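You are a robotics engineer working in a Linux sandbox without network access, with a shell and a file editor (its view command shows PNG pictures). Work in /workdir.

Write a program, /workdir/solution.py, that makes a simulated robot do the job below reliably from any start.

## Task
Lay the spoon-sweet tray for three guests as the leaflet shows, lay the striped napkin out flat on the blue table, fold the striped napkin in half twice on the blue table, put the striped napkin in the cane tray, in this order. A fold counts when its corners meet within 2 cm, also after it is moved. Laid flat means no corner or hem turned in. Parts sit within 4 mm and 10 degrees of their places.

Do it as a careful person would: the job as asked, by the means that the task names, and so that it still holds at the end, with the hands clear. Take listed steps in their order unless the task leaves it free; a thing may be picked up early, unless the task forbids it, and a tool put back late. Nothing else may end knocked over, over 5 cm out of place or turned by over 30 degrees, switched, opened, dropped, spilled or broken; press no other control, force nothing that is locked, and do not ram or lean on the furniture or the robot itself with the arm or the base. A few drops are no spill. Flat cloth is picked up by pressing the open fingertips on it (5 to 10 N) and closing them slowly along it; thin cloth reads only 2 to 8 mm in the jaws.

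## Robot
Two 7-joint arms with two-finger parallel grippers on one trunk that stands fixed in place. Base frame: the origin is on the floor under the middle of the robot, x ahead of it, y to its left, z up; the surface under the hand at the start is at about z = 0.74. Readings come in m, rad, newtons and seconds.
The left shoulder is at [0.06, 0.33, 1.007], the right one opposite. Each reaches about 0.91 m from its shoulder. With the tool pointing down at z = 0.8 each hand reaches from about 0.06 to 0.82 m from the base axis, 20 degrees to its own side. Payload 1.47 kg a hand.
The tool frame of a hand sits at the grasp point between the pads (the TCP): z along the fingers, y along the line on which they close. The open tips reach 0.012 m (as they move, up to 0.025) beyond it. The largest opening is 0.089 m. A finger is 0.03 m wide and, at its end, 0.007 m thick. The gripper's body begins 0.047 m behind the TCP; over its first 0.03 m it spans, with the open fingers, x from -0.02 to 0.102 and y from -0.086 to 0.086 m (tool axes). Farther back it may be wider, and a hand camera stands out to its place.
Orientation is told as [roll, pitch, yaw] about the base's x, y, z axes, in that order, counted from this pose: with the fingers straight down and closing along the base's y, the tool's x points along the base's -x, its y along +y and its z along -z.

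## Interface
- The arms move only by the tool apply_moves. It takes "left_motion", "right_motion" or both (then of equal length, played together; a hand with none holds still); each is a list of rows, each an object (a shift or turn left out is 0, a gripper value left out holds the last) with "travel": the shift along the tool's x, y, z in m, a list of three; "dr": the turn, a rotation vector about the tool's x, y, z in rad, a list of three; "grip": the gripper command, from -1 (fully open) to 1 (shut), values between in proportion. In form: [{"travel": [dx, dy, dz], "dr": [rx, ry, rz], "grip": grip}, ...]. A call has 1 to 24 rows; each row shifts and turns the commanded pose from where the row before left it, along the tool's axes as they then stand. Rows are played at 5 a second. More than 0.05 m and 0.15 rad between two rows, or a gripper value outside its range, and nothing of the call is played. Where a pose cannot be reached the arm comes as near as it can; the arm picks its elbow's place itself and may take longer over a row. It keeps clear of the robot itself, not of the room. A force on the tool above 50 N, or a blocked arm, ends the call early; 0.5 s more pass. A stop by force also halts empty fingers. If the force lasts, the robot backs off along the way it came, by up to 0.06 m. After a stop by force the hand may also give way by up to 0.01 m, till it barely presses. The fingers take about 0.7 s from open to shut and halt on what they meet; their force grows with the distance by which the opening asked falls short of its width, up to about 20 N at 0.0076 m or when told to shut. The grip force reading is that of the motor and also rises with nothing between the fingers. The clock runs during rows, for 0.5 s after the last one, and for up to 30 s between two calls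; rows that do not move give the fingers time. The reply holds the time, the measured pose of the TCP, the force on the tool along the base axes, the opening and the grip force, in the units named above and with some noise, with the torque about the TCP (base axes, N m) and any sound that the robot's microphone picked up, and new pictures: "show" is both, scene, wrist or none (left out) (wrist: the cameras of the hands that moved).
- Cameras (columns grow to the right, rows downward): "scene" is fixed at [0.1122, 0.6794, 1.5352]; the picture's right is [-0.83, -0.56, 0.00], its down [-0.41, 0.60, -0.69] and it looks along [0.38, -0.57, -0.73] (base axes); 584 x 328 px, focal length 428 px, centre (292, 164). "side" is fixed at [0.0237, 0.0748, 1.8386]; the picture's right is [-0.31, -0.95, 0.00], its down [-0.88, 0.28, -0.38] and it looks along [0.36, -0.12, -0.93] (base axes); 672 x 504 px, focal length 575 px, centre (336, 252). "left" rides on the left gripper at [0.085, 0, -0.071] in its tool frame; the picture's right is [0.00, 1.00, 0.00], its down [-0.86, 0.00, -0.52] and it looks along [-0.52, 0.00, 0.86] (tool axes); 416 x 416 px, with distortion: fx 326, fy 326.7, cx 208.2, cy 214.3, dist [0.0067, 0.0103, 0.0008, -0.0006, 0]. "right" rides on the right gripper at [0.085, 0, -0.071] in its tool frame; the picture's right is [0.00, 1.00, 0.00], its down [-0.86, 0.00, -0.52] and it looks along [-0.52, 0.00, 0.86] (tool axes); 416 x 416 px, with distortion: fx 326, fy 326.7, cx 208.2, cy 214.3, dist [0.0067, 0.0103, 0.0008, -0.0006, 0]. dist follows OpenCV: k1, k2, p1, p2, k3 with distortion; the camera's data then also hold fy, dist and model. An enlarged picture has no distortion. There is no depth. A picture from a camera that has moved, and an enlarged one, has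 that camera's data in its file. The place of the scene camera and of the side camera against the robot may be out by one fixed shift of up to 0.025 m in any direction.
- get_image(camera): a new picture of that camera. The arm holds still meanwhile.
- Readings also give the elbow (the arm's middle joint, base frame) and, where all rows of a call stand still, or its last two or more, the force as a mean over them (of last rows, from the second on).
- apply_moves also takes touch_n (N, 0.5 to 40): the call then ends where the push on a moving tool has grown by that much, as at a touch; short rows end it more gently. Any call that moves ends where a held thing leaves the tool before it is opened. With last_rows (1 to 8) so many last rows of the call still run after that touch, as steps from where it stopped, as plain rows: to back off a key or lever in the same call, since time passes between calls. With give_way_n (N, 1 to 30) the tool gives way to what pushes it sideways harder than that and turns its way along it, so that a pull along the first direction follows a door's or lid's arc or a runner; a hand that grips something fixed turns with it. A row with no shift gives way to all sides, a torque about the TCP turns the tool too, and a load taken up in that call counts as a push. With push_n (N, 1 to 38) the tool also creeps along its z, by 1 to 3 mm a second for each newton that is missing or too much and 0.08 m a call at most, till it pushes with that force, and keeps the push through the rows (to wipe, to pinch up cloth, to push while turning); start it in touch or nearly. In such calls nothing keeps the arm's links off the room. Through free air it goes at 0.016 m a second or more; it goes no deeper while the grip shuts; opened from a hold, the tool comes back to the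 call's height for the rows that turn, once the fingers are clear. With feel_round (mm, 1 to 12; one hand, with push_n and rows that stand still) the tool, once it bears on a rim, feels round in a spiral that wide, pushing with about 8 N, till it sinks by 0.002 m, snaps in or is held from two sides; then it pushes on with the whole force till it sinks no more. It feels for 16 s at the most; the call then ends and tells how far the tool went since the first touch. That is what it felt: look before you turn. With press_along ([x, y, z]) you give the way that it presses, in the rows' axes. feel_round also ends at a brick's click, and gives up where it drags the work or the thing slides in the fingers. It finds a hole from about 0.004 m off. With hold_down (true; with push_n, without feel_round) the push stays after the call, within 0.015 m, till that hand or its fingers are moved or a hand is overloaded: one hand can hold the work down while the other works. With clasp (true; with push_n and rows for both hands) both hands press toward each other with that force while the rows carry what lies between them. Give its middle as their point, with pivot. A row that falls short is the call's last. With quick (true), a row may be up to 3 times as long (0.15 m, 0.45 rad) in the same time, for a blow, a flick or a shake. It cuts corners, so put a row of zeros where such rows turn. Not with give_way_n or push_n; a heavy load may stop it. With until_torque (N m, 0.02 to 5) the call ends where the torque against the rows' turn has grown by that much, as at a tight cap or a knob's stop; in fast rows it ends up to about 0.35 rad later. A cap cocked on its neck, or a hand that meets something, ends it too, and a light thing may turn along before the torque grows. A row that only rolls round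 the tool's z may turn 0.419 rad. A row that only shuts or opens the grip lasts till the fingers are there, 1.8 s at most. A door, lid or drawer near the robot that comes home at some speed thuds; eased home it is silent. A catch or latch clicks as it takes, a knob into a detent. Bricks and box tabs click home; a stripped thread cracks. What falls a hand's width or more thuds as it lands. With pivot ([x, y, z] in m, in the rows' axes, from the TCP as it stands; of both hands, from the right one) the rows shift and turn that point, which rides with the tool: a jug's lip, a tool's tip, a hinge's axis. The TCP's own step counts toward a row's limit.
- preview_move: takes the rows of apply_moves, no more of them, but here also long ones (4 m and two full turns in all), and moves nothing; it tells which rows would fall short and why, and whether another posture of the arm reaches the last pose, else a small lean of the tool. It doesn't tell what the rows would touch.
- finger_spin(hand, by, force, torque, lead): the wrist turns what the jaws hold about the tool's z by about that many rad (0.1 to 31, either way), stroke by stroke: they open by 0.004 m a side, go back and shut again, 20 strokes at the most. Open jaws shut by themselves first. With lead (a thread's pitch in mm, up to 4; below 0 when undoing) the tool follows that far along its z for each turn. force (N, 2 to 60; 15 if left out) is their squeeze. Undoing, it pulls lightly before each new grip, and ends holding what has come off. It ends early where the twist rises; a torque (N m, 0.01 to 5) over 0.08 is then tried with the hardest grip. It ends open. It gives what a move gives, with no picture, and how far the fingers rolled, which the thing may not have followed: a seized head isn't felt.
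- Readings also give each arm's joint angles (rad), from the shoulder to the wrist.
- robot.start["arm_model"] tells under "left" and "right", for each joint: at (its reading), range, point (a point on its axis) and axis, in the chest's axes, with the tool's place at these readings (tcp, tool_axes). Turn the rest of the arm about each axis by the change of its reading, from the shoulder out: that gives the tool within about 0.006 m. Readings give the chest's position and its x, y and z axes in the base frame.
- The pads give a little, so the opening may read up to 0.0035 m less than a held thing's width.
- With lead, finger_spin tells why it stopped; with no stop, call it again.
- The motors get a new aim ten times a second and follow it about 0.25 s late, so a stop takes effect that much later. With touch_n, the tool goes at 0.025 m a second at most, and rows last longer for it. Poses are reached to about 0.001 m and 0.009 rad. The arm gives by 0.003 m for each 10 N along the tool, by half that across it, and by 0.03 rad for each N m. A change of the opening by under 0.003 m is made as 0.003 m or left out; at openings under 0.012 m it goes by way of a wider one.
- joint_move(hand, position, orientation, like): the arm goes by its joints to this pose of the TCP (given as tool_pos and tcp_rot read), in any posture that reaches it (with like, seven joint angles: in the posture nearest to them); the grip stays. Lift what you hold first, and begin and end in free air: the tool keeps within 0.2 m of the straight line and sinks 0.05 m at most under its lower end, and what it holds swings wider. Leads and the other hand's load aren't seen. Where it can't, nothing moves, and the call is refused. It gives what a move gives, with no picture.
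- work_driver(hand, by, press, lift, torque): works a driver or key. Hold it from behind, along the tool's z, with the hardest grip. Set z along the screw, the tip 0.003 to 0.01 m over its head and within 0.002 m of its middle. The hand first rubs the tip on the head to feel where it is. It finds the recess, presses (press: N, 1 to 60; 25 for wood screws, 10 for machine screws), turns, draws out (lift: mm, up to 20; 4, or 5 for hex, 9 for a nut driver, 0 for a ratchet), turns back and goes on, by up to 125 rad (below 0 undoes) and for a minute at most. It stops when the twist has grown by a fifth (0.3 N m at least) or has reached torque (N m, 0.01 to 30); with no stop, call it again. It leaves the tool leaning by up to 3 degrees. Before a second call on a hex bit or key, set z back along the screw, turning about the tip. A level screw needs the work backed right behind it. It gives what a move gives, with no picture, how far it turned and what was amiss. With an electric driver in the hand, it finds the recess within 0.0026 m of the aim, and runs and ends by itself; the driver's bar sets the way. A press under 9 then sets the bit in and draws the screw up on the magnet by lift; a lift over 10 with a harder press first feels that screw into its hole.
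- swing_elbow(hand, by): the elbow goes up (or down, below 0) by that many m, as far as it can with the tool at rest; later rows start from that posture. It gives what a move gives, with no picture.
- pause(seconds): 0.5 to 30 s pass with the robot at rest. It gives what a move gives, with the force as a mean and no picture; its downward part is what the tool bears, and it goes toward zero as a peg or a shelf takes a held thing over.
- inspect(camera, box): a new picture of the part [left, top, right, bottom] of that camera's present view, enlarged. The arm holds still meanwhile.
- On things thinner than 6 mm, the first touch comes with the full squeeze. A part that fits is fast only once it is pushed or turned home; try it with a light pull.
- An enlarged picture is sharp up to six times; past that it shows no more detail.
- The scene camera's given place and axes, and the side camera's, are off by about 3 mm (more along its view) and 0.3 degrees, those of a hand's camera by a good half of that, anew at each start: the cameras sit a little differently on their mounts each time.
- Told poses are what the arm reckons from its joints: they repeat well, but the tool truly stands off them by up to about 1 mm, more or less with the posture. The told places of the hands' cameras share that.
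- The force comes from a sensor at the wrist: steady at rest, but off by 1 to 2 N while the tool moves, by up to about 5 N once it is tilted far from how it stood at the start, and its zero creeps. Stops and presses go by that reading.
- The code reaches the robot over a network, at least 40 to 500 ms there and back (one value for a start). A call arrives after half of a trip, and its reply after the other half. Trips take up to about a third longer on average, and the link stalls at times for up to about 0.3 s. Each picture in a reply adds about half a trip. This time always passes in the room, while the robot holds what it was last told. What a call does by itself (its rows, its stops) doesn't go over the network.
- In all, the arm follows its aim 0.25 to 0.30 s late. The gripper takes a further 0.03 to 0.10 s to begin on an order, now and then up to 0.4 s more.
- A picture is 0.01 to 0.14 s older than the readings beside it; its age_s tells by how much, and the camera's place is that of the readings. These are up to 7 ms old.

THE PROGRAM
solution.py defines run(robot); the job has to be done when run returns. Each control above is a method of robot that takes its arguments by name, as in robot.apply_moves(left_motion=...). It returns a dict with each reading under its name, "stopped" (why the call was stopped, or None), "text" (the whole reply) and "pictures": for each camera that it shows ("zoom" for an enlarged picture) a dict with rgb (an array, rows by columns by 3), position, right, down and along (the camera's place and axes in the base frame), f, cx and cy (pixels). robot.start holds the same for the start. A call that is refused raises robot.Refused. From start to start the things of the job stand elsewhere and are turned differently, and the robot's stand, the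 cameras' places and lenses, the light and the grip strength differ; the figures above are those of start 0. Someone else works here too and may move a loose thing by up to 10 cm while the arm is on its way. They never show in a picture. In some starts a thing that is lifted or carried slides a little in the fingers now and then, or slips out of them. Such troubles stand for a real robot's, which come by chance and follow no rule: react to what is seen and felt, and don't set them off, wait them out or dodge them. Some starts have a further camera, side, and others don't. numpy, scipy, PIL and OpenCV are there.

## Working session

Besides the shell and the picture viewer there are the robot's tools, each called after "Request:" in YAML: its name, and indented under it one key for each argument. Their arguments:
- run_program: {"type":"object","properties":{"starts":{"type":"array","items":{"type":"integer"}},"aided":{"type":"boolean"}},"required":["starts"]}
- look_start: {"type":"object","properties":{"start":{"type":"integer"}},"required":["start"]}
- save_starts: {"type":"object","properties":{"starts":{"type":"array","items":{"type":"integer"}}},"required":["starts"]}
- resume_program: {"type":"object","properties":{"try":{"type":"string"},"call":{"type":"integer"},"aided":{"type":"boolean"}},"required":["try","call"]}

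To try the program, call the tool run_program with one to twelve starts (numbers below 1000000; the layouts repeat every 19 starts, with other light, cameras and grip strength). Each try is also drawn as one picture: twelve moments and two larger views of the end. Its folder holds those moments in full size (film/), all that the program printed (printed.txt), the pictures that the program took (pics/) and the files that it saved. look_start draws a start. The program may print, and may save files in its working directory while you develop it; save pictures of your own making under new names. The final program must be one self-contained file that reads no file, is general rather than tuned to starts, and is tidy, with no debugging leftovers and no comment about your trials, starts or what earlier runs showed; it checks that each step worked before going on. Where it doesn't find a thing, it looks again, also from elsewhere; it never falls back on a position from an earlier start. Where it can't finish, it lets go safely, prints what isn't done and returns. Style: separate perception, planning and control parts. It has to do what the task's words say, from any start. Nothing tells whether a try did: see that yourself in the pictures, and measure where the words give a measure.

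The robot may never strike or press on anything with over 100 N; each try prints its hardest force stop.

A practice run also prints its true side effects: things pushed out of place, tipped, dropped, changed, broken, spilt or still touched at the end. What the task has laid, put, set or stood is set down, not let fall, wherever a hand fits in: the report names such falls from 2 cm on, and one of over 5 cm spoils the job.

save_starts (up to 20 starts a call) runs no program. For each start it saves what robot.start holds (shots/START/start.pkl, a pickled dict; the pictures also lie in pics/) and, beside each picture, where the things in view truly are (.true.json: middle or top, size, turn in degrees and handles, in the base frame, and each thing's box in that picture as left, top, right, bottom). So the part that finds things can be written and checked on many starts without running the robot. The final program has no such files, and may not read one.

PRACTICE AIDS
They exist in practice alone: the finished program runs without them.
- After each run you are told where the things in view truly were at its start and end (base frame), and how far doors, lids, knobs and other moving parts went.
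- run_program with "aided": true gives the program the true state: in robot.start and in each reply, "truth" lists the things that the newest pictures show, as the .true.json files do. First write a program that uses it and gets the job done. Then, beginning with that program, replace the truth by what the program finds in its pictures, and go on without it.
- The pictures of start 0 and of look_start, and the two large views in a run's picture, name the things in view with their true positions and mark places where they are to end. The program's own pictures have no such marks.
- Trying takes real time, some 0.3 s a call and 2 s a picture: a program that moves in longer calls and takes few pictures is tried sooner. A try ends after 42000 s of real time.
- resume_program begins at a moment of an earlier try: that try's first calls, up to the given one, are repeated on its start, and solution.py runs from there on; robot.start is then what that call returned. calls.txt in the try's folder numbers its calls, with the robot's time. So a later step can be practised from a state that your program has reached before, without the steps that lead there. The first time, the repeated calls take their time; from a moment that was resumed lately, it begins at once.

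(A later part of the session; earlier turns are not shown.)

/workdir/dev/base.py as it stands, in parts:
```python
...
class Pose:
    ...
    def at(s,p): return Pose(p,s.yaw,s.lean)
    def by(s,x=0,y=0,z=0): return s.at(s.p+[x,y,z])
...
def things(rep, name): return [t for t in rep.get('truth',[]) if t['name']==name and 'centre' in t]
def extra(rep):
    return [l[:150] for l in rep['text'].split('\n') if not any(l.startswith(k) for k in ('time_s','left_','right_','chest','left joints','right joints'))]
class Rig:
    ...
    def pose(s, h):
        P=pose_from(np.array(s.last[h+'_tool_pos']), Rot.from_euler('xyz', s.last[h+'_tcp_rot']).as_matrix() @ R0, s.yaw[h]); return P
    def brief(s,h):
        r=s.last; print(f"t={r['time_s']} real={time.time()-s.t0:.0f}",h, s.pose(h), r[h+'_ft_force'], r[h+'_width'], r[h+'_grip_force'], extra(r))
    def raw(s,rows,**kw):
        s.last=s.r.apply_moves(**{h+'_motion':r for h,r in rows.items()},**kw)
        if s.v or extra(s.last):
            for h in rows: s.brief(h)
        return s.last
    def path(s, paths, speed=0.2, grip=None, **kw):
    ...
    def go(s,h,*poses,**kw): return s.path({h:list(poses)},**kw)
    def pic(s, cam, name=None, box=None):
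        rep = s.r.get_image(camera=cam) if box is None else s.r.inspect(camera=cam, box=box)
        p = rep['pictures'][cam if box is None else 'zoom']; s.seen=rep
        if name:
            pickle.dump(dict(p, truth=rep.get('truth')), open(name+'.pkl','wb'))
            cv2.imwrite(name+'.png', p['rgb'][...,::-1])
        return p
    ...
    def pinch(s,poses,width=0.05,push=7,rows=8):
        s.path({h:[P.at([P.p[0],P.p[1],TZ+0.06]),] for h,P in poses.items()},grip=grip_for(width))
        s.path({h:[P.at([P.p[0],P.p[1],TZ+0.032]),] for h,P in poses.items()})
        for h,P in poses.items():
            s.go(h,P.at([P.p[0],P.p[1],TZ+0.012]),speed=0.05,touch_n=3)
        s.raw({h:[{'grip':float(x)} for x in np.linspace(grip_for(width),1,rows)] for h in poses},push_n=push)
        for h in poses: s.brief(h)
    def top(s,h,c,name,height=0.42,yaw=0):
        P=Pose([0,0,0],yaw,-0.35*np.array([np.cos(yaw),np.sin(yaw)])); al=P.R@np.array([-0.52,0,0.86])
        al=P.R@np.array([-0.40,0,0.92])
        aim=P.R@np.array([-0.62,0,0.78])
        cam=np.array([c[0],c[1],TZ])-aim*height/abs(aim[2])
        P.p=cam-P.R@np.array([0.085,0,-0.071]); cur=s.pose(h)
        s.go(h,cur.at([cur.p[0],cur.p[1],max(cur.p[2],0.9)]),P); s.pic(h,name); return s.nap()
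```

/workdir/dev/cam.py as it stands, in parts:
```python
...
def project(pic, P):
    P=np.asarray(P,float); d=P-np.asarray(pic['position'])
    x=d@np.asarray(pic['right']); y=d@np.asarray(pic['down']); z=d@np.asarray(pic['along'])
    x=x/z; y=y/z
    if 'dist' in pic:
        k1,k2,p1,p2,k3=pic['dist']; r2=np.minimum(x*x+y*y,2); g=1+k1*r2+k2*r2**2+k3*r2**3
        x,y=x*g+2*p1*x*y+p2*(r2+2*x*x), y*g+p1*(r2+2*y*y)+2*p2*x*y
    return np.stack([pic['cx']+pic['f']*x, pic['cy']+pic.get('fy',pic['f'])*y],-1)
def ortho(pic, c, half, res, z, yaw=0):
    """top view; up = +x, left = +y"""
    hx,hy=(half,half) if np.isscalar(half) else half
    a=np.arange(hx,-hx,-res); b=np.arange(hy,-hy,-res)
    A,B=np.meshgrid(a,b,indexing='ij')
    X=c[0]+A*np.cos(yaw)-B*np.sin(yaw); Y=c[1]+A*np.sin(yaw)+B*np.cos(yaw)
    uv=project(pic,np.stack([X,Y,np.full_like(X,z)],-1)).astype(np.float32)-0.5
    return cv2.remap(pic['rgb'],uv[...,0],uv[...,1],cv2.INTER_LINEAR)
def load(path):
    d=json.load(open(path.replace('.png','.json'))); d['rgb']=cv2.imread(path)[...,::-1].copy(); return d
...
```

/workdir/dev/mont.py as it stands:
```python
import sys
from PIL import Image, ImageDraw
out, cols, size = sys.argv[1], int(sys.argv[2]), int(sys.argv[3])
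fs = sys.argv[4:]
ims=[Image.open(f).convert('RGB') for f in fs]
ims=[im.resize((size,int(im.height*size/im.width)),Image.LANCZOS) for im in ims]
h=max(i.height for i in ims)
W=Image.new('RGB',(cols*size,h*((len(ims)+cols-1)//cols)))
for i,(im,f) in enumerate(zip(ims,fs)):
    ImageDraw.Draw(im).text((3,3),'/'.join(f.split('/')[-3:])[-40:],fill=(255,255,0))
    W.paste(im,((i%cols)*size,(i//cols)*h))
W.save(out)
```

Request:
run_program:
  starts: [9,17,3,18]
  aided: true

```text
start 9: the program crashed; ended at 15 s after 7 calls; force stops 0; side effects: ss napkin is still touched; picture: runs/004_start9/film.png
truly, at the start (base frame, m): serving tray middle [0.475, 0.11, 0.761], turned 83.0 degrees; guest glass middle [0.462, 0.503, 0.778], turned -168.0 degrees; sweet dish middle [0.505, 0.406, 0.756], turned -30.0 degrees; sweet fork middle [0.335, 0.031, 0.8], turned -97.0 degrees; guest glass middle [0.293, 0.155, 0.778], turned 68.0 degrees; sweet dish middle [0.29, 0.471, 0.756], turned 27.0 degrees; sweet fork middle [0.333, 0.007, 0.8], turned -97.0 degrees; guest glass middle [0.613, 0.295, 0.778], turned -95.0 degrees; sweet dish middle [0.257, 0.045, 0.756], turned -92.0 degrees; sweet fork middle [0.335, -0.017, 0.8], turned -97.0 degrees; fig sweet jar middle [0.344, 0.361, 0.774], turned -122.0 degrees; striped napkin middle [0.466, -0.163, 0.755], its own corners [[0.364, -0.108, 0.741], [0.402, -0.15, 0.741], [0.569, -0.194, 0.741], [0.53, -0.083, 0.741]], 31% lying open; blue table top [0.555, 0.0, 0.74], turned 90.0 degrees; cane tray top [0.455, -0.472, 0.745], turned 126.0 degrees; fork block middle [0.335, 0.007, 0.757], turned -97.0 degrees; leaflet middle [0.767, 0.158, 0.873], turned -94.0 degrees
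truly, at the end (base frame, m): serving tray middle [0.475, 0.11, 0.761], turned 83.0 degrees; guest glass middle [0.462, 0.503, 0.778], turned -168.0 degrees; sweet dish middle [0.505, 0.406, 0.756], turned -30.0 degrees; sweet fork middle [0.335, 0.031, 0.8], turned -97.0 degrees; guest glass middle [0.293, 0.155, 0.778], turned 68.0 degrees; sweet dish middle [0.29, 0.471, 0.756], turned 27.0 degrees; sweet fork middle [0.333, 0.007, 0.8], turned -97.0 degrees; guest glass middle [0.613, 0.295, 0.778], turned -95.0 degrees; sweet dish middle [0.257, 0.045, 0.756], turned -92.0 degrees; sweet fork middle [0.335, -0.017, 0.8], turned -97.0 degrees; fig sweet jar middle [0.344, 0.361, 0.774], turned -122.0 degrees; striped napkin middle [0.69, -0.185, 1.008], its own corners [[0.633, -0.191, 1.113], [0.658, -0.179, 1.018], [0.677, -0.182, 0.832], [0.715, -0.129, 0.938]], 10% lying open; blue table top [0.555, 0.0, 0.74], turned 90.0 degrees; cane tray top [0.455, -0.472, 0.745], turned 126.0 degrees
t=6.2 real=11 right Pose([ 0.3814 -0.1176  0.7629],-0.496,[-0.002  0.   ]) [0.0, -0.5, 1.4] 0.0501 0.0 ["stopped in row 3 (right hand): the force on the tool changed by as much as was asked; the commanded pose now lies on the row's line, as far along as t"]
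t=10.1 real=31 right Pose([ 0.3819 -0.1167  0.7645],-0.494,[0. 0.]) [-0.6, -0.4, 7.2] 0.0025 28.0 []
t=14.6 real=62 right Pose([ 0.6538 -0.191   1.1279],0.002,[0.002 0.   ]) [-0.2, 0.3, -0.2] 0.0025 27.6 ['right hand out of reach, approached as far as the arm can: row 17 (row 17: the arm is stretched; short by 0.012 m and 0.0 rad)']
Traceback (most recent call last):
  File "solution.py", line 95, in run
    g.pic('right','hang'); g.nap()
                           ~~~~~^^
  File "solution.py", line 69, in nap
    n=n[0]; print('NAP',s.seen['time_s'],n['own_corners'],n['lies_open'],n['top_z'],{k:v for k,v in n.items() if k not in('name','centre','corners','own_corners','lies_open','top_z','box')}); return np.array(n['own_corners'])
                        ~~~~~~^^^^^^^^^^
KeyError: 'time_s'

start 17: the program crashed; ended at 14 s after 7 calls; force stops 0; side effects: ss napkin is still touched; picture: runs/004_start17/film.png
truly, at the start (base frame, m): serving tray middle [0.507, 0.156, 0.761], turned -95.0 degrees; guest glass middle [0.638, 0.519, 0.778], turned -131.0 degrees; sweet dish middle [0.284, 0.322, 0.756], turned -142.0 degrees; sweet fork middle [0.256, 0.06, 0.8], turned -107.0 degrees; guest glass middle [0.552, 0.442, 0.778], turned 3.0 degrees; sweet dish middle [0.427, 0.437, 0.756], turned -121.0 degrees; sweet fork middle [0.249, 0.037, 0.8], turned -107.0 degrees; guest glass middle [0.383, 0.543, 0.778], turned 5.0 degrees; sweet dish middle [0.269, 0.227, 0.756], turned 175.0 degrees; sweet fork middle [0.247, 0.013, 0.8], turned -107.0 degrees; fig sweet jar middle [0.368, 0.13, 0.774], turned 1.0 degrees; striped napkin middle [0.403, -0.171, 0.755], its own corners [[0.322, -0.084, 0.741], [0.347, -0.138, 0.741], [0.49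, -0.233, 0.741], [0.5, -0.122, 0.741]], 31% lying open; blue table top [0.555, 0.0, 0.74], turned 90.0 degrees; cane tray top [0.396, -0.445, 0.745], turned 76.0 degrees; fork block middle [0.251, 0.036, 0.757], turned -107.0 degrees; leaflet middle [0.745, 0.095, 0.873], turned -90.0 degrees
truly, at the end (base frame, m): serving tray middle [0.507, 0.156, 0.761], turned -95.0 degrees; guest glass middle [0.638, 0.519, 0.778], turned -131.0 degrees; sweet dish middle [0.284, 0.322, 0.756], turned -142.0 degrees; sweet fork middle [0.256, 0.06, 0.8], turned -107.0 degrees; guest glass middle [0.552, 0.442, 0.778], turned 3.0 degrees; sweet dish middle [0.427, 0.437, 0.756], turned -121.0 degrees; sweet fork middle [0.249, 0.037, 0.8], turned -107.0 degrees; guest glass middle [0.383, 0.543, 0.778], turned 5.0 degrees; sweet dish middle [0.269, 0.227, 0.756], turned 175.0 degrees; sweet fork middle [0.247, 0.013, 0.8], turned -107.0 degrees; fig sweet jar middle [0.368, 0.13, 0.774], turned 1.0 degrees; striped napkin middle [0.636, -0.162, 1.005], its own corners [[0.58, -0.171, 1.111], [0.607, -0.164, 1.009], [0.612, -0.165, 0.829], [0.597, -0.133, 0.937]], 9% lying open; blue table top [0.555, 0.0, 0.74], turned 90.0 degrees; cane tray top [0.396, -0.445, 0.745], turned 76.0 degrees; leaflet middle [0.745, 0.095, 0.873], turned -90.0 degrees; fork block middle [0.251, 0.036, 0.757], turned -107.0 degrees
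t=5.9 real=11 right Pose([ 0.3362 -0.0991  0.7626],-0.820,[ 0.004 -0.001]) [0.3, -0.3, 0.9] 0.05 0.1 ["stopped in row 2 (right hand): the force on the tool changed by as much as was asked; the commanded pose now lies on the row's line, as far along as t"]
t=9.6 real=32 right Pose([ 0.3357 -0.0987  0.7645],-0.820,[0. 0.]) [-1.6, -2.4, 8.7] 0.0023 25.7 []
Traceback (most recent call last):
  File "solution.py", line 95, in run
    g.pic('right','hang'); g.nap()
                           ~~~~~^^
  File "solution.py", line 69, in nap
    n=n[0]; print('NAP',s.seen['time_s'],n['own_corners'],n['lies_open'],n['top_z'],{k:v for k,v in n.items() if k not in('name','centre','corners','own_corners','lies_open','top_z','box')}); return np.array(n['own_corners'])
                        ~~~~~~^^^^^^^^^^
KeyError: 'time_s'

start 3: the program crashed; ended at 12 s after 7 calls; force stops 0; side effects: ss napkin is still touched; picture: runs/004_start3/film.png
truly, at the start (base frame, m): serving tray middle [0.547, 0.307, 0.761], turned 179.0 degrees; guest glass middle [0.61, 0.615, 0.778], turned 96.0 degrees; sweet dish middle [0.35, 0.436, 0.756], turned -75.0 degrees; sweet fork middle [0.354, 0.165, 0.8], turned -87.0 degrees; guest glass middle [0.472, 0.483, 0.778], turned -132.0 degrees; sweet dish middle [0.442, 0.066, 0.756], turned 164.0 degrees; sweet fork middle [0.355, 0.141, 0.8], turned -87.0 degrees; guest glass middle [0.466, 0.592, 0.778], turned 16.0 degrees; sweet dish middle [0.344, 0.267, 0.756], turned 86.0 degrees; sweet fork middle [0.362, 0.117, 0.8], turned -87.0 degrees; fig sweet jar middle [0.541, 0.13, 0.774], turned 20.0 degrees; striped napkin middle [0.555, -0.143, 0.757], its own corners [[0.453, -0.093, 0.741], [0.492, -0.126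, 0.74], [0.652, -0.169, 0.741], [0.611, -0.056, 0.744]], 31% lying open; blue table top [0.655, 0.05, 0.74], turned 90.0 degrees; cane tray top [0.518, -0.403, 0.745], turned 58.0 degrees; fork block middle [0.358, 0.141, 0.757], turned -87.0 degrees
truly, at the end (base frame, m): serving tray middle [0.547, 0.307, 0.761], turned 179.0 degrees; guest glass middle [0.61, 0.615, 0.778], turned 96.0 degrees; sweet dish middle [0.35, 0.436, 0.756], turned -75.0 degrees; sweet fork middle [0.354, 0.165, 0.8], turned -87.0 degrees; guest glass middle [0.472, 0.483, 0.778], turned -132.0 degrees; sweet dish middle [0.442, 0.066, 0.756], turned 164.0 degrees; sweet fork middle [0.355, 0.141, 0.8], turned -87.0 degrees; guest glass middle [0.466, 0.592, 0.778], turned 16.0 degrees; sweet dish middle [0.344, 0.267, 0.756], turned 86.0 degrees; sweet fork middle [0.362, 0.117, 0.8], turned -87.0 degrees; fig sweet jar middle [0.541, 0.13, 0.774], turned 20.0 degrees; striped napkin middle [0.656, -0.12, 1.043], its own corners [[0.598, -0.122, 1.131], [0.64, -0.085, 1.055], [0.608, -0.113, 0.876], [0.629, -0.066, 0.97]], 10% lying open; blue table top [0.655, 0.05, 0.74], turned 90.0 degrees; cane tray top [0.518, -0.403, 0.745], turned 58.0 degrees; fork block middle [0.358, 0.141, 0.757], turned -87.0 degrees
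t=5.6 real=10 right Pose([ 0.4713 -0.1012  0.7629],-0.457,[-0.001 -0.003]) [-0.5, -0.3, 1.0] 0.0499 0.1 ["stopped in row 2 (right hand): the force on the tool changed by as much as was asked; the commanded pose now lies on the row's line, as far along as t"]
t=8.2 real=24 right Pose([ 0.4714 -0.1016  0.7646],-0.456,[0. 0.]) [-1.6, -0.5, 7.3] 0.0023 21.6 []
t=11.7 real=51 right Pose([ 0.6203 -0.1217  1.1448],-0.002,[-0.002 -0.002]) [0.3, 0.1, -0.6] 0.0023 21.4 ['right hand out of reach, approached as far as the arm can: row 14 (row 14: the arm is stretched; short by 0.032 m and 0.0 rad)']
Traceback (most recent call last):
  File "solution.py", line 95, in run
    g.pic('right','hang'); g.nap()
                           ~~~~~^^
  File "solution.py", line 69, in nap
    n=n[0]; print('NAP',s.seen['time_s'],n['own_corners'],n['lies_open'],n['top_z'],{k:v for k,v in n.items() if k not in('name','centre','corners','own_corners','lies_open','top_z','box')}); return np.array(n['own_corners'])
                        ~~~~~~^^^^^^^^^^
KeyError: 'time_s'

start 18: the program crashed; ended at 19 s after 7 calls; force stops 0; side effects: ss napkin is still touched; picture: runs/004_start18/film.png
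truly, at the start (base frame, m): serving tray middle [0.61, 0.044, 0.761], turned -83.0 degrees; guest glass middle [0.68, 0.445, 0.778], turned -64.0 degrees; sweet dish middle [0.379, 0.39, 0.756], turned -71.0 degrees; sweet fork middle [0.32, 0.073, 0.8], turned -84.0 degrees; guest glass middle [0.56, 0.486, 0.778], turned 107.0 degrees; sweet dish middle [0.408, 0.141, 0.756], turned -152.0 degrees; sweet fork middle [0.323, 0.049, 0.8], turned -84.0 degrees; guest glass middle [0.659, 0.363, 0.778], turned 64.0 degrees; sweet dish middle [0.45, 0.236, 0.756], turned -89.0 degrees; sweet fork middle [0.33, 0.026, 0.8], turned -84.0 degrees; fig sweet jar middle [0.553, 0.373, 0.774], turned 169.0 degrees; striped napkin middle [0.572, -0.213, 0.755], its own corners [[0.482, -0.139, 0.743], [0.51, -0.182, 0.741], [0.656, -0.252, 0.741], [0.622, -0.133, 0.741]], 30% lying open; blue table top [0.655, -0.05, 0.74], turned 90.0 degrees; cane tray top [0.582, -0.518, 0.745], turned 118.0 degrees; fork block middle [0.325, 0.049, 0.757], turned -84.0 degrees
truly, at the end (base frame, m): serving tray middle [0.61, 0.044, 0.761], turned -83.0 degrees; guest glass middle [0.68, 0.445, 0.778], turned -64.0 degrees; sweet dish middle [0.379, 0.39, 0.756], turned -71.0 degrees; sweet fork middle [0.32, 0.073, 0.8], turned -84.0 degrees; guest glass middle [0.56, 0.486, 0.778], turned 107.0 degrees; sweet dish middle [0.408, 0.141, 0.756], turned -152.0 degrees; sweet fork middle [0.323, 0.049, 0.8], turned -84.0 degrees; guest glass middle [0.659, 0.363, 0.778], turned 64.0 degrees; sweet dish middle [0.45, 0.236, 0.756], turned -89.0 degrees; sweet fork middle [0.33, 0.026, 0.8], turned -84.0 degrees; fig sweet jar middle [0.553, 0.373, 0.774], turned 169.0 degrees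; striped napkin middle [0.686, -0.26, 1.03], its own corners [[0.635, -0.261, 1.13], [0.69, -0.244, 1.026], [0.639, -0.246, 0.862], [0.656, -0.21, 0.96]], 10% lying open; blue table top [0.655, -0.05, 0.74], turned 90.0 degrees; cane tray top [0.582, -0.518, 0.745], turned 118.0 degrees; fork block middle [0.325, 0.049, 0.757], turned -84.0 degrees
t=6.7 real=10 right Pose([ 0.4975 -0.1517  0.7627],-0.686,[ 0.001 -0.001]) [0.5, -0.2, 0.5] 0.05 0.1 ["stopped in row 3 (right hand): the force on the tool changed by as much as was asked; the commanded pose now lies on the row's line, as far along as t"]
t=14.9 real=49 right Pose([ 0.4974 -0.1518  0.7648],-0.689,[0. 0.]) [-1.3, -0.8, 6.3] 0.0024 26.4 []
t=18.8 real=75 right Pose([ 0.6557 -0.2617  1.1435],-0.002,[0. 0.]) [0.5, -0.4, -0.3] 0.002 26.2 ['right hand out of reach, approached as far as the arm can: row 15 (row 15: joint 7 at its end (1 is at the shoulder); short by 0.017 m and 0.0 rad)']
Traceback (most recent call last):
  File "solution.py", line 95, in run
    g.pic('right','hang'); g.nap()
                           ~~~~~^^
  File "solution.py", line 69, in nap
    n=n[0]; print('NAP',s.seen['time_s'],n['own_corners'],n['lies_open'],n['top_z'],{k:v for k,v in n.items() if k not in('name','centre','corners','own_corners','lies_open','top_z','box')}); return np.array(n['own_corners'])
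                        ~~~~~~^^^^^^^^^^
KeyError: 'time_s'
```

```bash
cd /workdir/runs; ls; python3 ../dev/mont.py ../v/a.png 4 420 00[4-7]*/hang.png 00[4-7]*/top1.png
```

```text
002_start0
003_start9
004_start17
004_start18
004_start3
004_start9Traceback (most recent call last):
  File "/workdir/runs/../dev/mont.py", line 5, in <module>
    ims=[Image.open(f).convert('RGB') for f in fs]
         ~~~~~~~~~~^^^
    fp = builtins.open(filename, "rb")
FileNotFoundError: [Errno 2] No such file or directory: '00[4-7]*/top1.png'
```

View /workdir/v/a.png

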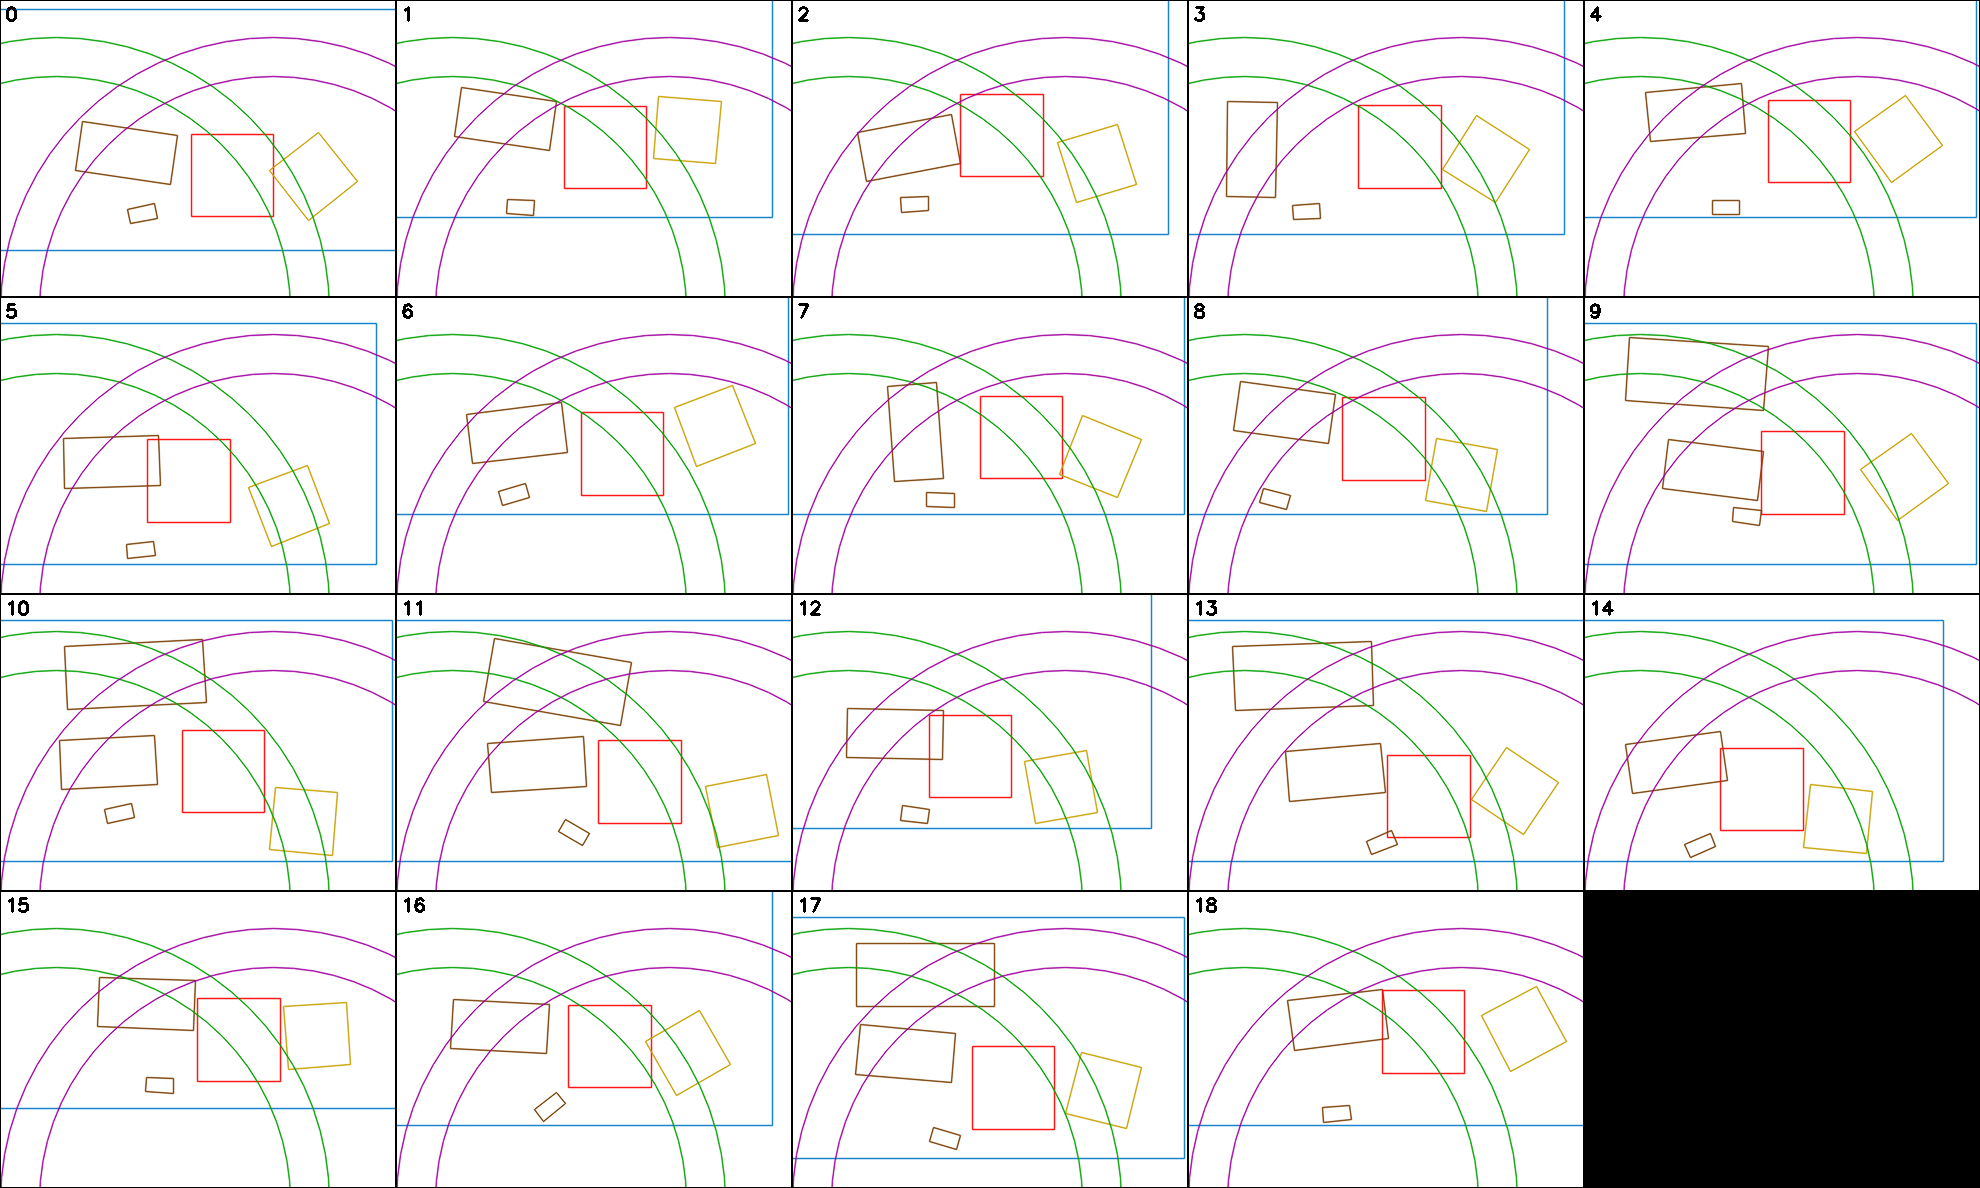

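```bash
cd /workdir; sed -i "s/print('NAP',s.seen\['time_s'\],/print('NAP',s.last['time_s'],/; s/l\[:150\] for l/l[:60]+'..'+l[-70:] if 'reach' in l else l[:40] for l/" dev/base.py
cat >> dev/base.py <<'EOF'
_log=open('log.txt','w')
_print=print
def print(*a):
    _print(*a,file=_log); _log.flush()
EOF
cat dev/base.py > solution.py; cat >> solution.py <<'EOF'
def run(robot):
    g = Rig(robot)
    nap = things(robot.start,'striped napkin')[0]
    c = np.array(nap['own_corners'][0]); m=np.array(nap['centre'])
    d=(m-c)[:2]; d/=np.linalg.norm(d)
    y={0.466:-0.19,0.403:-0.17,0.555:-0.12,0.572:-0.26}[m[0]]
    g.go('left',Pose([0.35,0.35,1.05],0.4))
    P=Pose([c[0]+0.006*d[0],c[1]+0.006*d[1],0],np.arctan2(d[1],d[0]))
    g.pinch({'right':P},width=0.04)
    P=g.pose('right')
    x0=m[0]-0.15
    g.go('right',P.by(z=0.1),Pose([x0,y,1.16],-0.3))
    g.pic('right','hang'); g.nap()
    g.go('right',Pose([x0,y,1.10],-0.3),Pose([x0+0.32,y,0.775],-0.3),speed=0.12)
    g.pic('right','laid'); g.nap()
    g.raw({'right':[{'grip':0.0}]*2})
    g.top('right',[m[0],y],'top1',yaw=-0.2)
    g.brief('right')
EOF
```

```text
(no output)
```

Request:
run_program:
  starts: [9,17,3]
  aided: true

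```text
start 9: the program ran to its end; ended at 34 s after 12 calls; force stops 0; side effects: none; picture: runs/005_start9/film.png
truly, at the start (base frame, m): serving tray middle [0.475, 0.11, 0.761], turned 83.0 degrees; guest glass middle [0.462, 0.503, 0.778], turned -168.0 degrees; sweet dish middle [0.505, 0.406, 0.756], turned -30.0 degrees; sweet fork middle [0.335, 0.031, 0.8], turned -97.0 degrees; guest glass middle [0.293, 0.155, 0.778], turned 68.0 degrees; sweet dish middle [0.29, 0.471, 0.756], turned 27.0 degrees; sweet fork middle [0.333, 0.007, 0.8], turned -97.0 degrees; guest glass middle [0.613, 0.295, 0.778], turned -95.0 degrees; sweet dish middle [0.257, 0.045, 0.756], turned -92.0 degrees; sweet fork middle [0.335, -0.017, 0.8], turned -97.0 degrees; fig sweet jar middle [0.344, 0.361, 0.774], turned -122.0 degrees; striped napkin middle [0.466, -0.163, 0.755], its own corners [[0.364, -0.108, 0.741], [0.402, -0.15, 0.741], [0.569, -0.194, 0.741], [0.53, -0.083, 0.741]], 31% lying open; blue table top [0.555, 0.0, 0.74], turned 90.0 degrees; cane tray top [0.455, -0.472, 0.745], turned 126.0 degrees; fork block middle [0.335, 0.007, 0.757], turned -97.0 degrees; leaflet middle [0.767, 0.158, 0.873], turned -94.0 degrees
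truly, at the end (base frame, m): serving tray middle [0.475, 0.11, 0.761], turned 83.0 degrees; guest glass middle [0.462, 0.503, 0.778], turned -168.0 degrees; sweet dish middle [0.505, 0.406, 0.756], turned -30.0 degrees; sweet fork middle [0.335, 0.031, 0.8], turned -97.0 degrees; guest glass middle [0.293, 0.155, 0.778], turned 68.0 degrees; sweet dish middle [0.29, 0.471, 0.756], turned 27.0 degrees; sweet fork middle [0.333, 0.007, 0.8], turned -97.0 degrees; guest glass middle [0.613, 0.295, 0.778], turned -95.0 degrees; sweet dish middle [0.257, 0.045, 0.756], turned -92.0 degrees; sweet fork middle [0.335, -0.017, 0.8], turned -97.0 degrees; fig sweet jar middle [0.344, 0.361, 0.774], turned -122.0 degrees; striped napkin middle [0.517, -0.221, 0.746], its own corners [[0.7, -0.195, 0.741], [0.507, -0.128, 0.741], [0.363, -0.263, 0.741], [0.494, -0.157, 0.741]], 51% lying open; blue table top [0.555, 0.0, 0.74], turned 90.0 degrees; cane tray top [0.455, -0.472, 0.745], turned 126.0 degrees; fork block middle [0.335, 0.007, 0.757], turned -97.0 degrees; cane tray middle [0.455, -0.472, 0.751], turned -54.0 degrees

start 17: the program ran to its end; ended at 24 s after 12 calls; force stops 0; side effects: none; picture: runs/005_start17/film.png
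truly, at the start (base frame, m): serving tray middle [0.507, 0.156, 0.761], turned -95.0 degrees; guest glass middle [0.638, 0.519, 0.778], turned -131.0 degrees; sweet dish middle [0.284, 0.322, 0.756], turned -142.0 degrees; sweet fork middle [0.256, 0.06, 0.8], turned -107.0 degrees; guest glass middle [0.552, 0.442, 0.778], turned 3.0 degrees; sweet dish middle [0.427, 0.437, 0.756], turned -121.0 degrees; sweet fork middle [0.249, 0.037, 0.8], turned -107.0 degrees; guest glass middle [0.383, 0.543, 0.778], turned 5.0 degrees; sweet dish middle [0.269, 0.227, 0.756], turned 175.0 degrees; sweet fork middle [0.247, 0.013, 0.8], turned -107.0 degrees; fig sweet jar middle [0.368, 0.13, 0.774], turned 1.0 degrees; striped napkin middle [0.403, -0.171, 0.755], its own corners [[0.322, -0.084, 0.741], [0.347, -0.138, 0.741], [0.49, -0.233, 0.741], [0.5, -0.122, 0.741]], 31% lying open; blue table top [0.555, 0.0, 0.74], turned 90.0 degrees; cane tray top [0.396, -0.445, 0.745], turned 76.0 degrees; fork block middle [0.251, 0.036, 0.757], turned -107.0 degrees; leaflet middle [0.745, 0.095, 0.873], turned -90.0 degrees
truly, at the end (base frame, m): serving tray middle [0.507, 0.156, 0.761], turned -95.0 degrees; guest glass middle [0.638, 0.519, 0.778], turned -131.0 degrees; sweet dish middle [0.284, 0.322, 0.756], turned -142.0 degrees; sweet fork middle [0.256, 0.06, 0.8], turned -107.0 degrees; guest glass middle [0.552, 0.442, 0.778], turned 3.0 degrees; sweet dish middle [0.427, 0.437, 0.756], turned -121.0 degrees; sweet fork middle [0.249, 0.037, 0.8], turned -107.0 degrees; guest glass middle [0.383, 0.543, 0.778], turned 5.0 degrees; sweet dish middle [0.269, 0.227, 0.756], turned 175.0 degrees; sweet fork middle [0.247, 0.013, 0.8], turned -107.0 degrees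; fig sweet jar middle [0.368, 0.13, 0.774], turned 1.0 degrees; striped napkin middle [0.465, -0.159, 0.749], its own corners [[0.626, -0.169, 0.771], [0.481, -0.179, 0.741], [0.296, -0.088, 0.741], [0.469, -0.187, 0.742]], 42% lying open; blue table top [0.555, 0.0, 0.74], turned 90.0 degrees; cane tray top [0.396, -0.445, 0.745], turned 76.0 degrees; fork block middle [0.251, 0.036, 0.757], turned -107.0 degrees; cane tray middle [0.396, -0.445, 0.751], turned -104.0 degrees

start 3: the program ran to its end; ended at 28 s after 12 calls; force stops 0; side effects: none; picture: runs/005_start3/film.png
truly, at the start (base frame, m): serving tray middle [0.547, 0.307, 0.761], turned 179.0 degrees; guest glass middle [0.61, 0.615, 0.778], turned 96.0 degrees; sweet dish middle [0.35, 0.436, 0.756], turned -75.0 degrees; sweet fork middle [0.354, 0.165, 0.8], turned -87.0 degrees; guest glass middle [0.472, 0.483, 0.778], turned -132.0 degrees; sweet dish middle [0.442, 0.066, 0.756], turned 164.0 degrees; sweet fork middle [0.355, 0.141, 0.8], turned -87.0 degrees; guest glass middle [0.466, 0.592, 0.778], turned 16.0 degrees; sweet dish middle [0.344, 0.267, 0.756], turned 86.0 degrees; sweet fork middle [0.362, 0.117, 0.8], turned -87.0 degrees; fig sweet jar middle [0.541, 0.13, 0.774], turned 20.0 degrees; striped napkin middle [0.555, -0.143, 0.757], its own corners [[0.453, -0.093, 0.741], [0.492, -0.126, 0.74], [0.652, -0.169, 0.741], [0.611, -0.056, 0.744]], 31% lying open; blue table top [0.655, 0.05, 0.74], turned 90.0 degrees; cane tray top [0.518, -0.403, 0.745], turned 58.0 degrees; fork block middle [0.358, 0.141, 0.757], turned -87.0 degrees
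truly, at the end (base frame, m): serving tray middle [0.547, 0.307, 0.761], turned 179.0 degrees; guest glass middle [0.61, 0.615, 0.778], turned 96.0 degrees; sweet dish middle [0.35, 0.436, 0.756], turned -75.0 degrees; sweet fork middle [0.354, 0.165, 0.8], turned -87.0 degrees; guest glass middle [0.472, 0.483, 0.778], turned -132.0 degrees; sweet dish middle [0.442, 0.066, 0.756], turned 164.0 degrees; sweet fork middle [0.355, 0.141, 0.8], turned -87.0 degrees; guest glass middle [0.466, 0.592, 0.778], turned 16.0 degrees; sweet dish middle [0.344, 0.267, 0.756], turned 86.0 degrees; sweet fork middle [0.362, 0.117, 0.8], turned -87.0 degrees; fig sweet jar middle [0.541, 0.13, 0.774], turned 20.0 degrees; striped napkin middle [0.605, -0.157, 0.752], its own corners [[0.741, -0.133, 0.778], [0.544, -0.126, 0.761], [0.425, -0.184, 0.741], [0.607, -0.094, 0.741]], 32% lying open; blue table top [0.655, 0.05, 0.74], turned 90.0 degrees; cane tray top [0.518, -0.403, 0.745], turned 58.0 degrees; fork block middle [0.358, 0.141, 0.757], turned -87.0 degrees; cane tray middle [0.518, -0.403, 0.751], turned -122.0 degrees
```

```bash
cd /workdir/runs; rm ../v/a.png; grep -h -E "NAP|reach" 005*/log.txt; python3 ../dev/mont.py ../v/a.png 3 416 005*/hang.png 005*/top1.png
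```

```text
NAP 12.6 [[0.247, -0.168, 1.135], [0.282, -0.198, 0.918], [0.291, -0.141, 0.806], [0.325, -0.179, 0.924]] 0.1 1.155 {}
NAP 18.3 [[0.568, -0.167, 0.753], [0.481, -0.179, 0.741], [0.296, -0.088, 0.741], [0.469, -0.187, 0.742]] 0.4 0.773 {}
NAP 23.3 [[0.626, -0.169, 0.771], [0.481, -0.179, 0.741], [0.296, -0.088, 0.741], [0.469, -0.187, 0.742]] 0.42 0.771 {}
NAP 16.9 [[0.398, -0.118, 1.133], [0.4, -0.135, 0.909], [0.403, -0.168, 0.803], [0.459, -0.059, 0.944]] 0.1 1.16 {}
NAP 22.6 [[0.719, -0.12, 0.749], [0.547, -0.12, 0.765], [0.428, -0.181, 0.741], [0.607, -0.094, 0.741]] 0.31 0.786 {}
NAP 27.9 [[0.741, -0.133, 0.778], [0.544, -0.126, 0.761], [0.425, -0.184, 0.741], [0.607, -0.094, 0.741]] 0.32 0.782 {}
NAP 23.0 [[0.321, -0.193, 1.149], [0.422, -0.168, 0.925], [0.346, -0.269, 0.801], [0.376, -0.165, 0.933]] 0.13 1.155 {}
NAP 28.7 [[0.638, -0.19, 0.766], [0.507, -0.128, 0.741], [0.363, -0.264, 0.741], [0.494, -0.157, 0.741]] 0.48 0.773 {}
NAP 33.7 [[0.7, -0.195, 0.741], [0.507, -0.128, 0.741], [0.363, -0.263, 0.741], [0.494, -0.157, 0.741]] 0.51 0.765 {}
```

View /workdir/v/a.png

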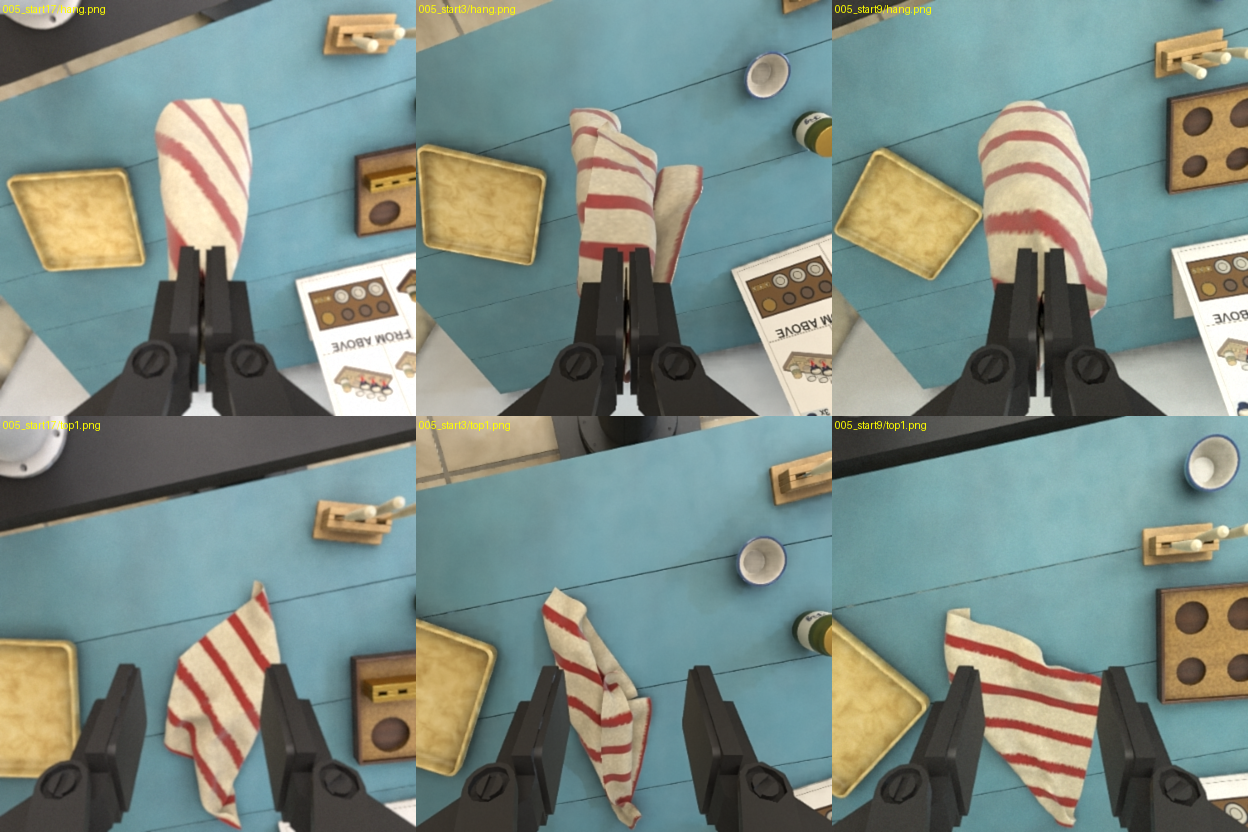

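```bash
cd /workdir; cat > dev/ortho.py <<'EOF'
import sys; sys.path.insert(0,'/workdir/dev')
from cam import *
out,cols=sys.argv[1],int(sys.argv[2]); tiles=[]
for f in sys.argv[3:]:
    p=pickle.load(open(f,'rb'))
    n=[t for t in (p.get('truth') or []) if t['name']=='striped napkin']
    if n: c=n[0]['centre']
    else: c=p['position']+p['along']*(0.74-p['position'][2])/p['along'][2]
    H=0.2
    im=ortho(p,c,H,0.001,0.742)[:400,:400].copy()
    if n:
        for i,k in enumerate(n[0]['own_corners']):
            u,v=int((c[1]+H-k[1])*1000),int((c[0]+H-k[0])*1000)
            cv2.circle(im,(u,v),4,(0,255,0),1); cv2.putText(im,f'{i}:{(k[2]-0.74)*1000:.0f}',(u+5,v),0,0.45,(255,255,0),1)
        cv2.putText(im,str(n[0]['lies_open']),(5,390),0,0.5,(255,255,255),1)
    cv2.putText(im,'/'.join(f.split('/')[-2:])[:-4],(5,15),0,0.5,(255,255,255),1)
    tiles.append(im)
while len(tiles)%cols: tiles.append(tiles[0]*0)
W=np.vstack([np.hstack(tiles[i:i+cols]) for i in range(0,len(tiles),cols)])[...,::-1]
if W.shape[1]>1600: W=cv2.resize(W,None,fx=1600/W.shape[1],fy=1600/W.shape[1],interpolation=cv2.INTER_AREA)
cv2.imwrite(out,W)
EOF
sed -i "s/s.go(h,cur.at(\[cur.p\[0\],cur.p\[1\],max(cur.p\[2\],0.9)\]),P); s.pic/s.go(h,cur.at([cur.p[0],cur.p[1],max(cur.p[2],0.9)]),P,grip=-1.0); s.pic/" dev/base.py
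cat dev/base.py > solution.py; cat >> solution.py <<'EOF'
def run(robot):
    g = Rig(robot)
    nap = things(robot.start,'striped napkin')[0]
    C = np.array(nap['own_corners']); m=np.array(nap['centre'])
    y={0.466:-0.19,0.403:-0.17,0.555:-0.12,0.572:-0.26,0.548:-0.22}[m[0]]
    g.go('left',Pose([0.35,0.3,1.05],0.2))
    g.top('right',m+[0.03,0.05,0],'top0',height=0.33,yaw=-0.2)
    d=(m-C[0])[:2]; d/=np.linalg.norm(d)
    g.pinch({'right':Pose([*(C[0][:2]+0.006*d),0],np.arctan2(d[1],d[0]))},width=0.04)
    P=g.pose('right')
    g.go('right',P.by(z=0.02),Pose([C[0][0]-0.02,y-0.10,0.80],-0.2),speed=0.12)
    g.top('left',m+[0,0.0,0],'top1',height=0.33,yaw=-0.5)
    C=g.nap()
    d=np.array([0,-1.0]); 
    a=0.4
    g.go('left',Pose([C[3][0],C[3][1],0.9],0.0))
    d=(m-C[3])[:2]; d/=np.linalg.norm(d)
    g.pinch({'left':Pose([*(C[3][:2]+0.006*d),0],0.0)},width=0.04)
    L,R=g.pose('left'),g.pose('right')
    x0=m[0]-0.12
    g.path({'left':[L.by(z=0.05),Pose([x0,y+0.09,1.05],0.0)],'right':[R.by(z=0.03),Pose([x0,y-0.09,1.05],-0.2)]},speed=0.15)
    g.pic('right','hang'); g.nap(); g.brief('left'); g.brief('right')
    for k in range(7):
        L,R=g.pose('left'),g.pose('right')
        g.path({'left':[L.by(y=0.005)],'right':[R.by(y=-0.005)]}); g.brief('left'); g.brief('right')
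        if g.last['right_ft_force'][1]-g.last['left_ft_force'][1]>4: break
    g.pic('side','hang2'); g.nap()
    L,R=g.pose('left'),g.pose('right')
    g.path({h:[P.at([x0-0.02,P.p[1],0.99]),P.at([x0+0.22,P.p[1],0.772])] for h,P in (('left',L),('right',R))},speed=0.12)
    g.raw({'right':[{'grip':0.0}]*2,'left':[{'grip':0.0}]*2})
    L,R=g.pose('left'),g.pose('right')
    g.path({'left':[L.by(z=0.15),Pose([0.35,0.3,1.05],0.2)],'right':[R.by(z=0.15),R.by(z=0.2)]})
    g.top('right',[m[0],y],'top2',yaw=-0.2)
EOF
```

```text
(no output)
```

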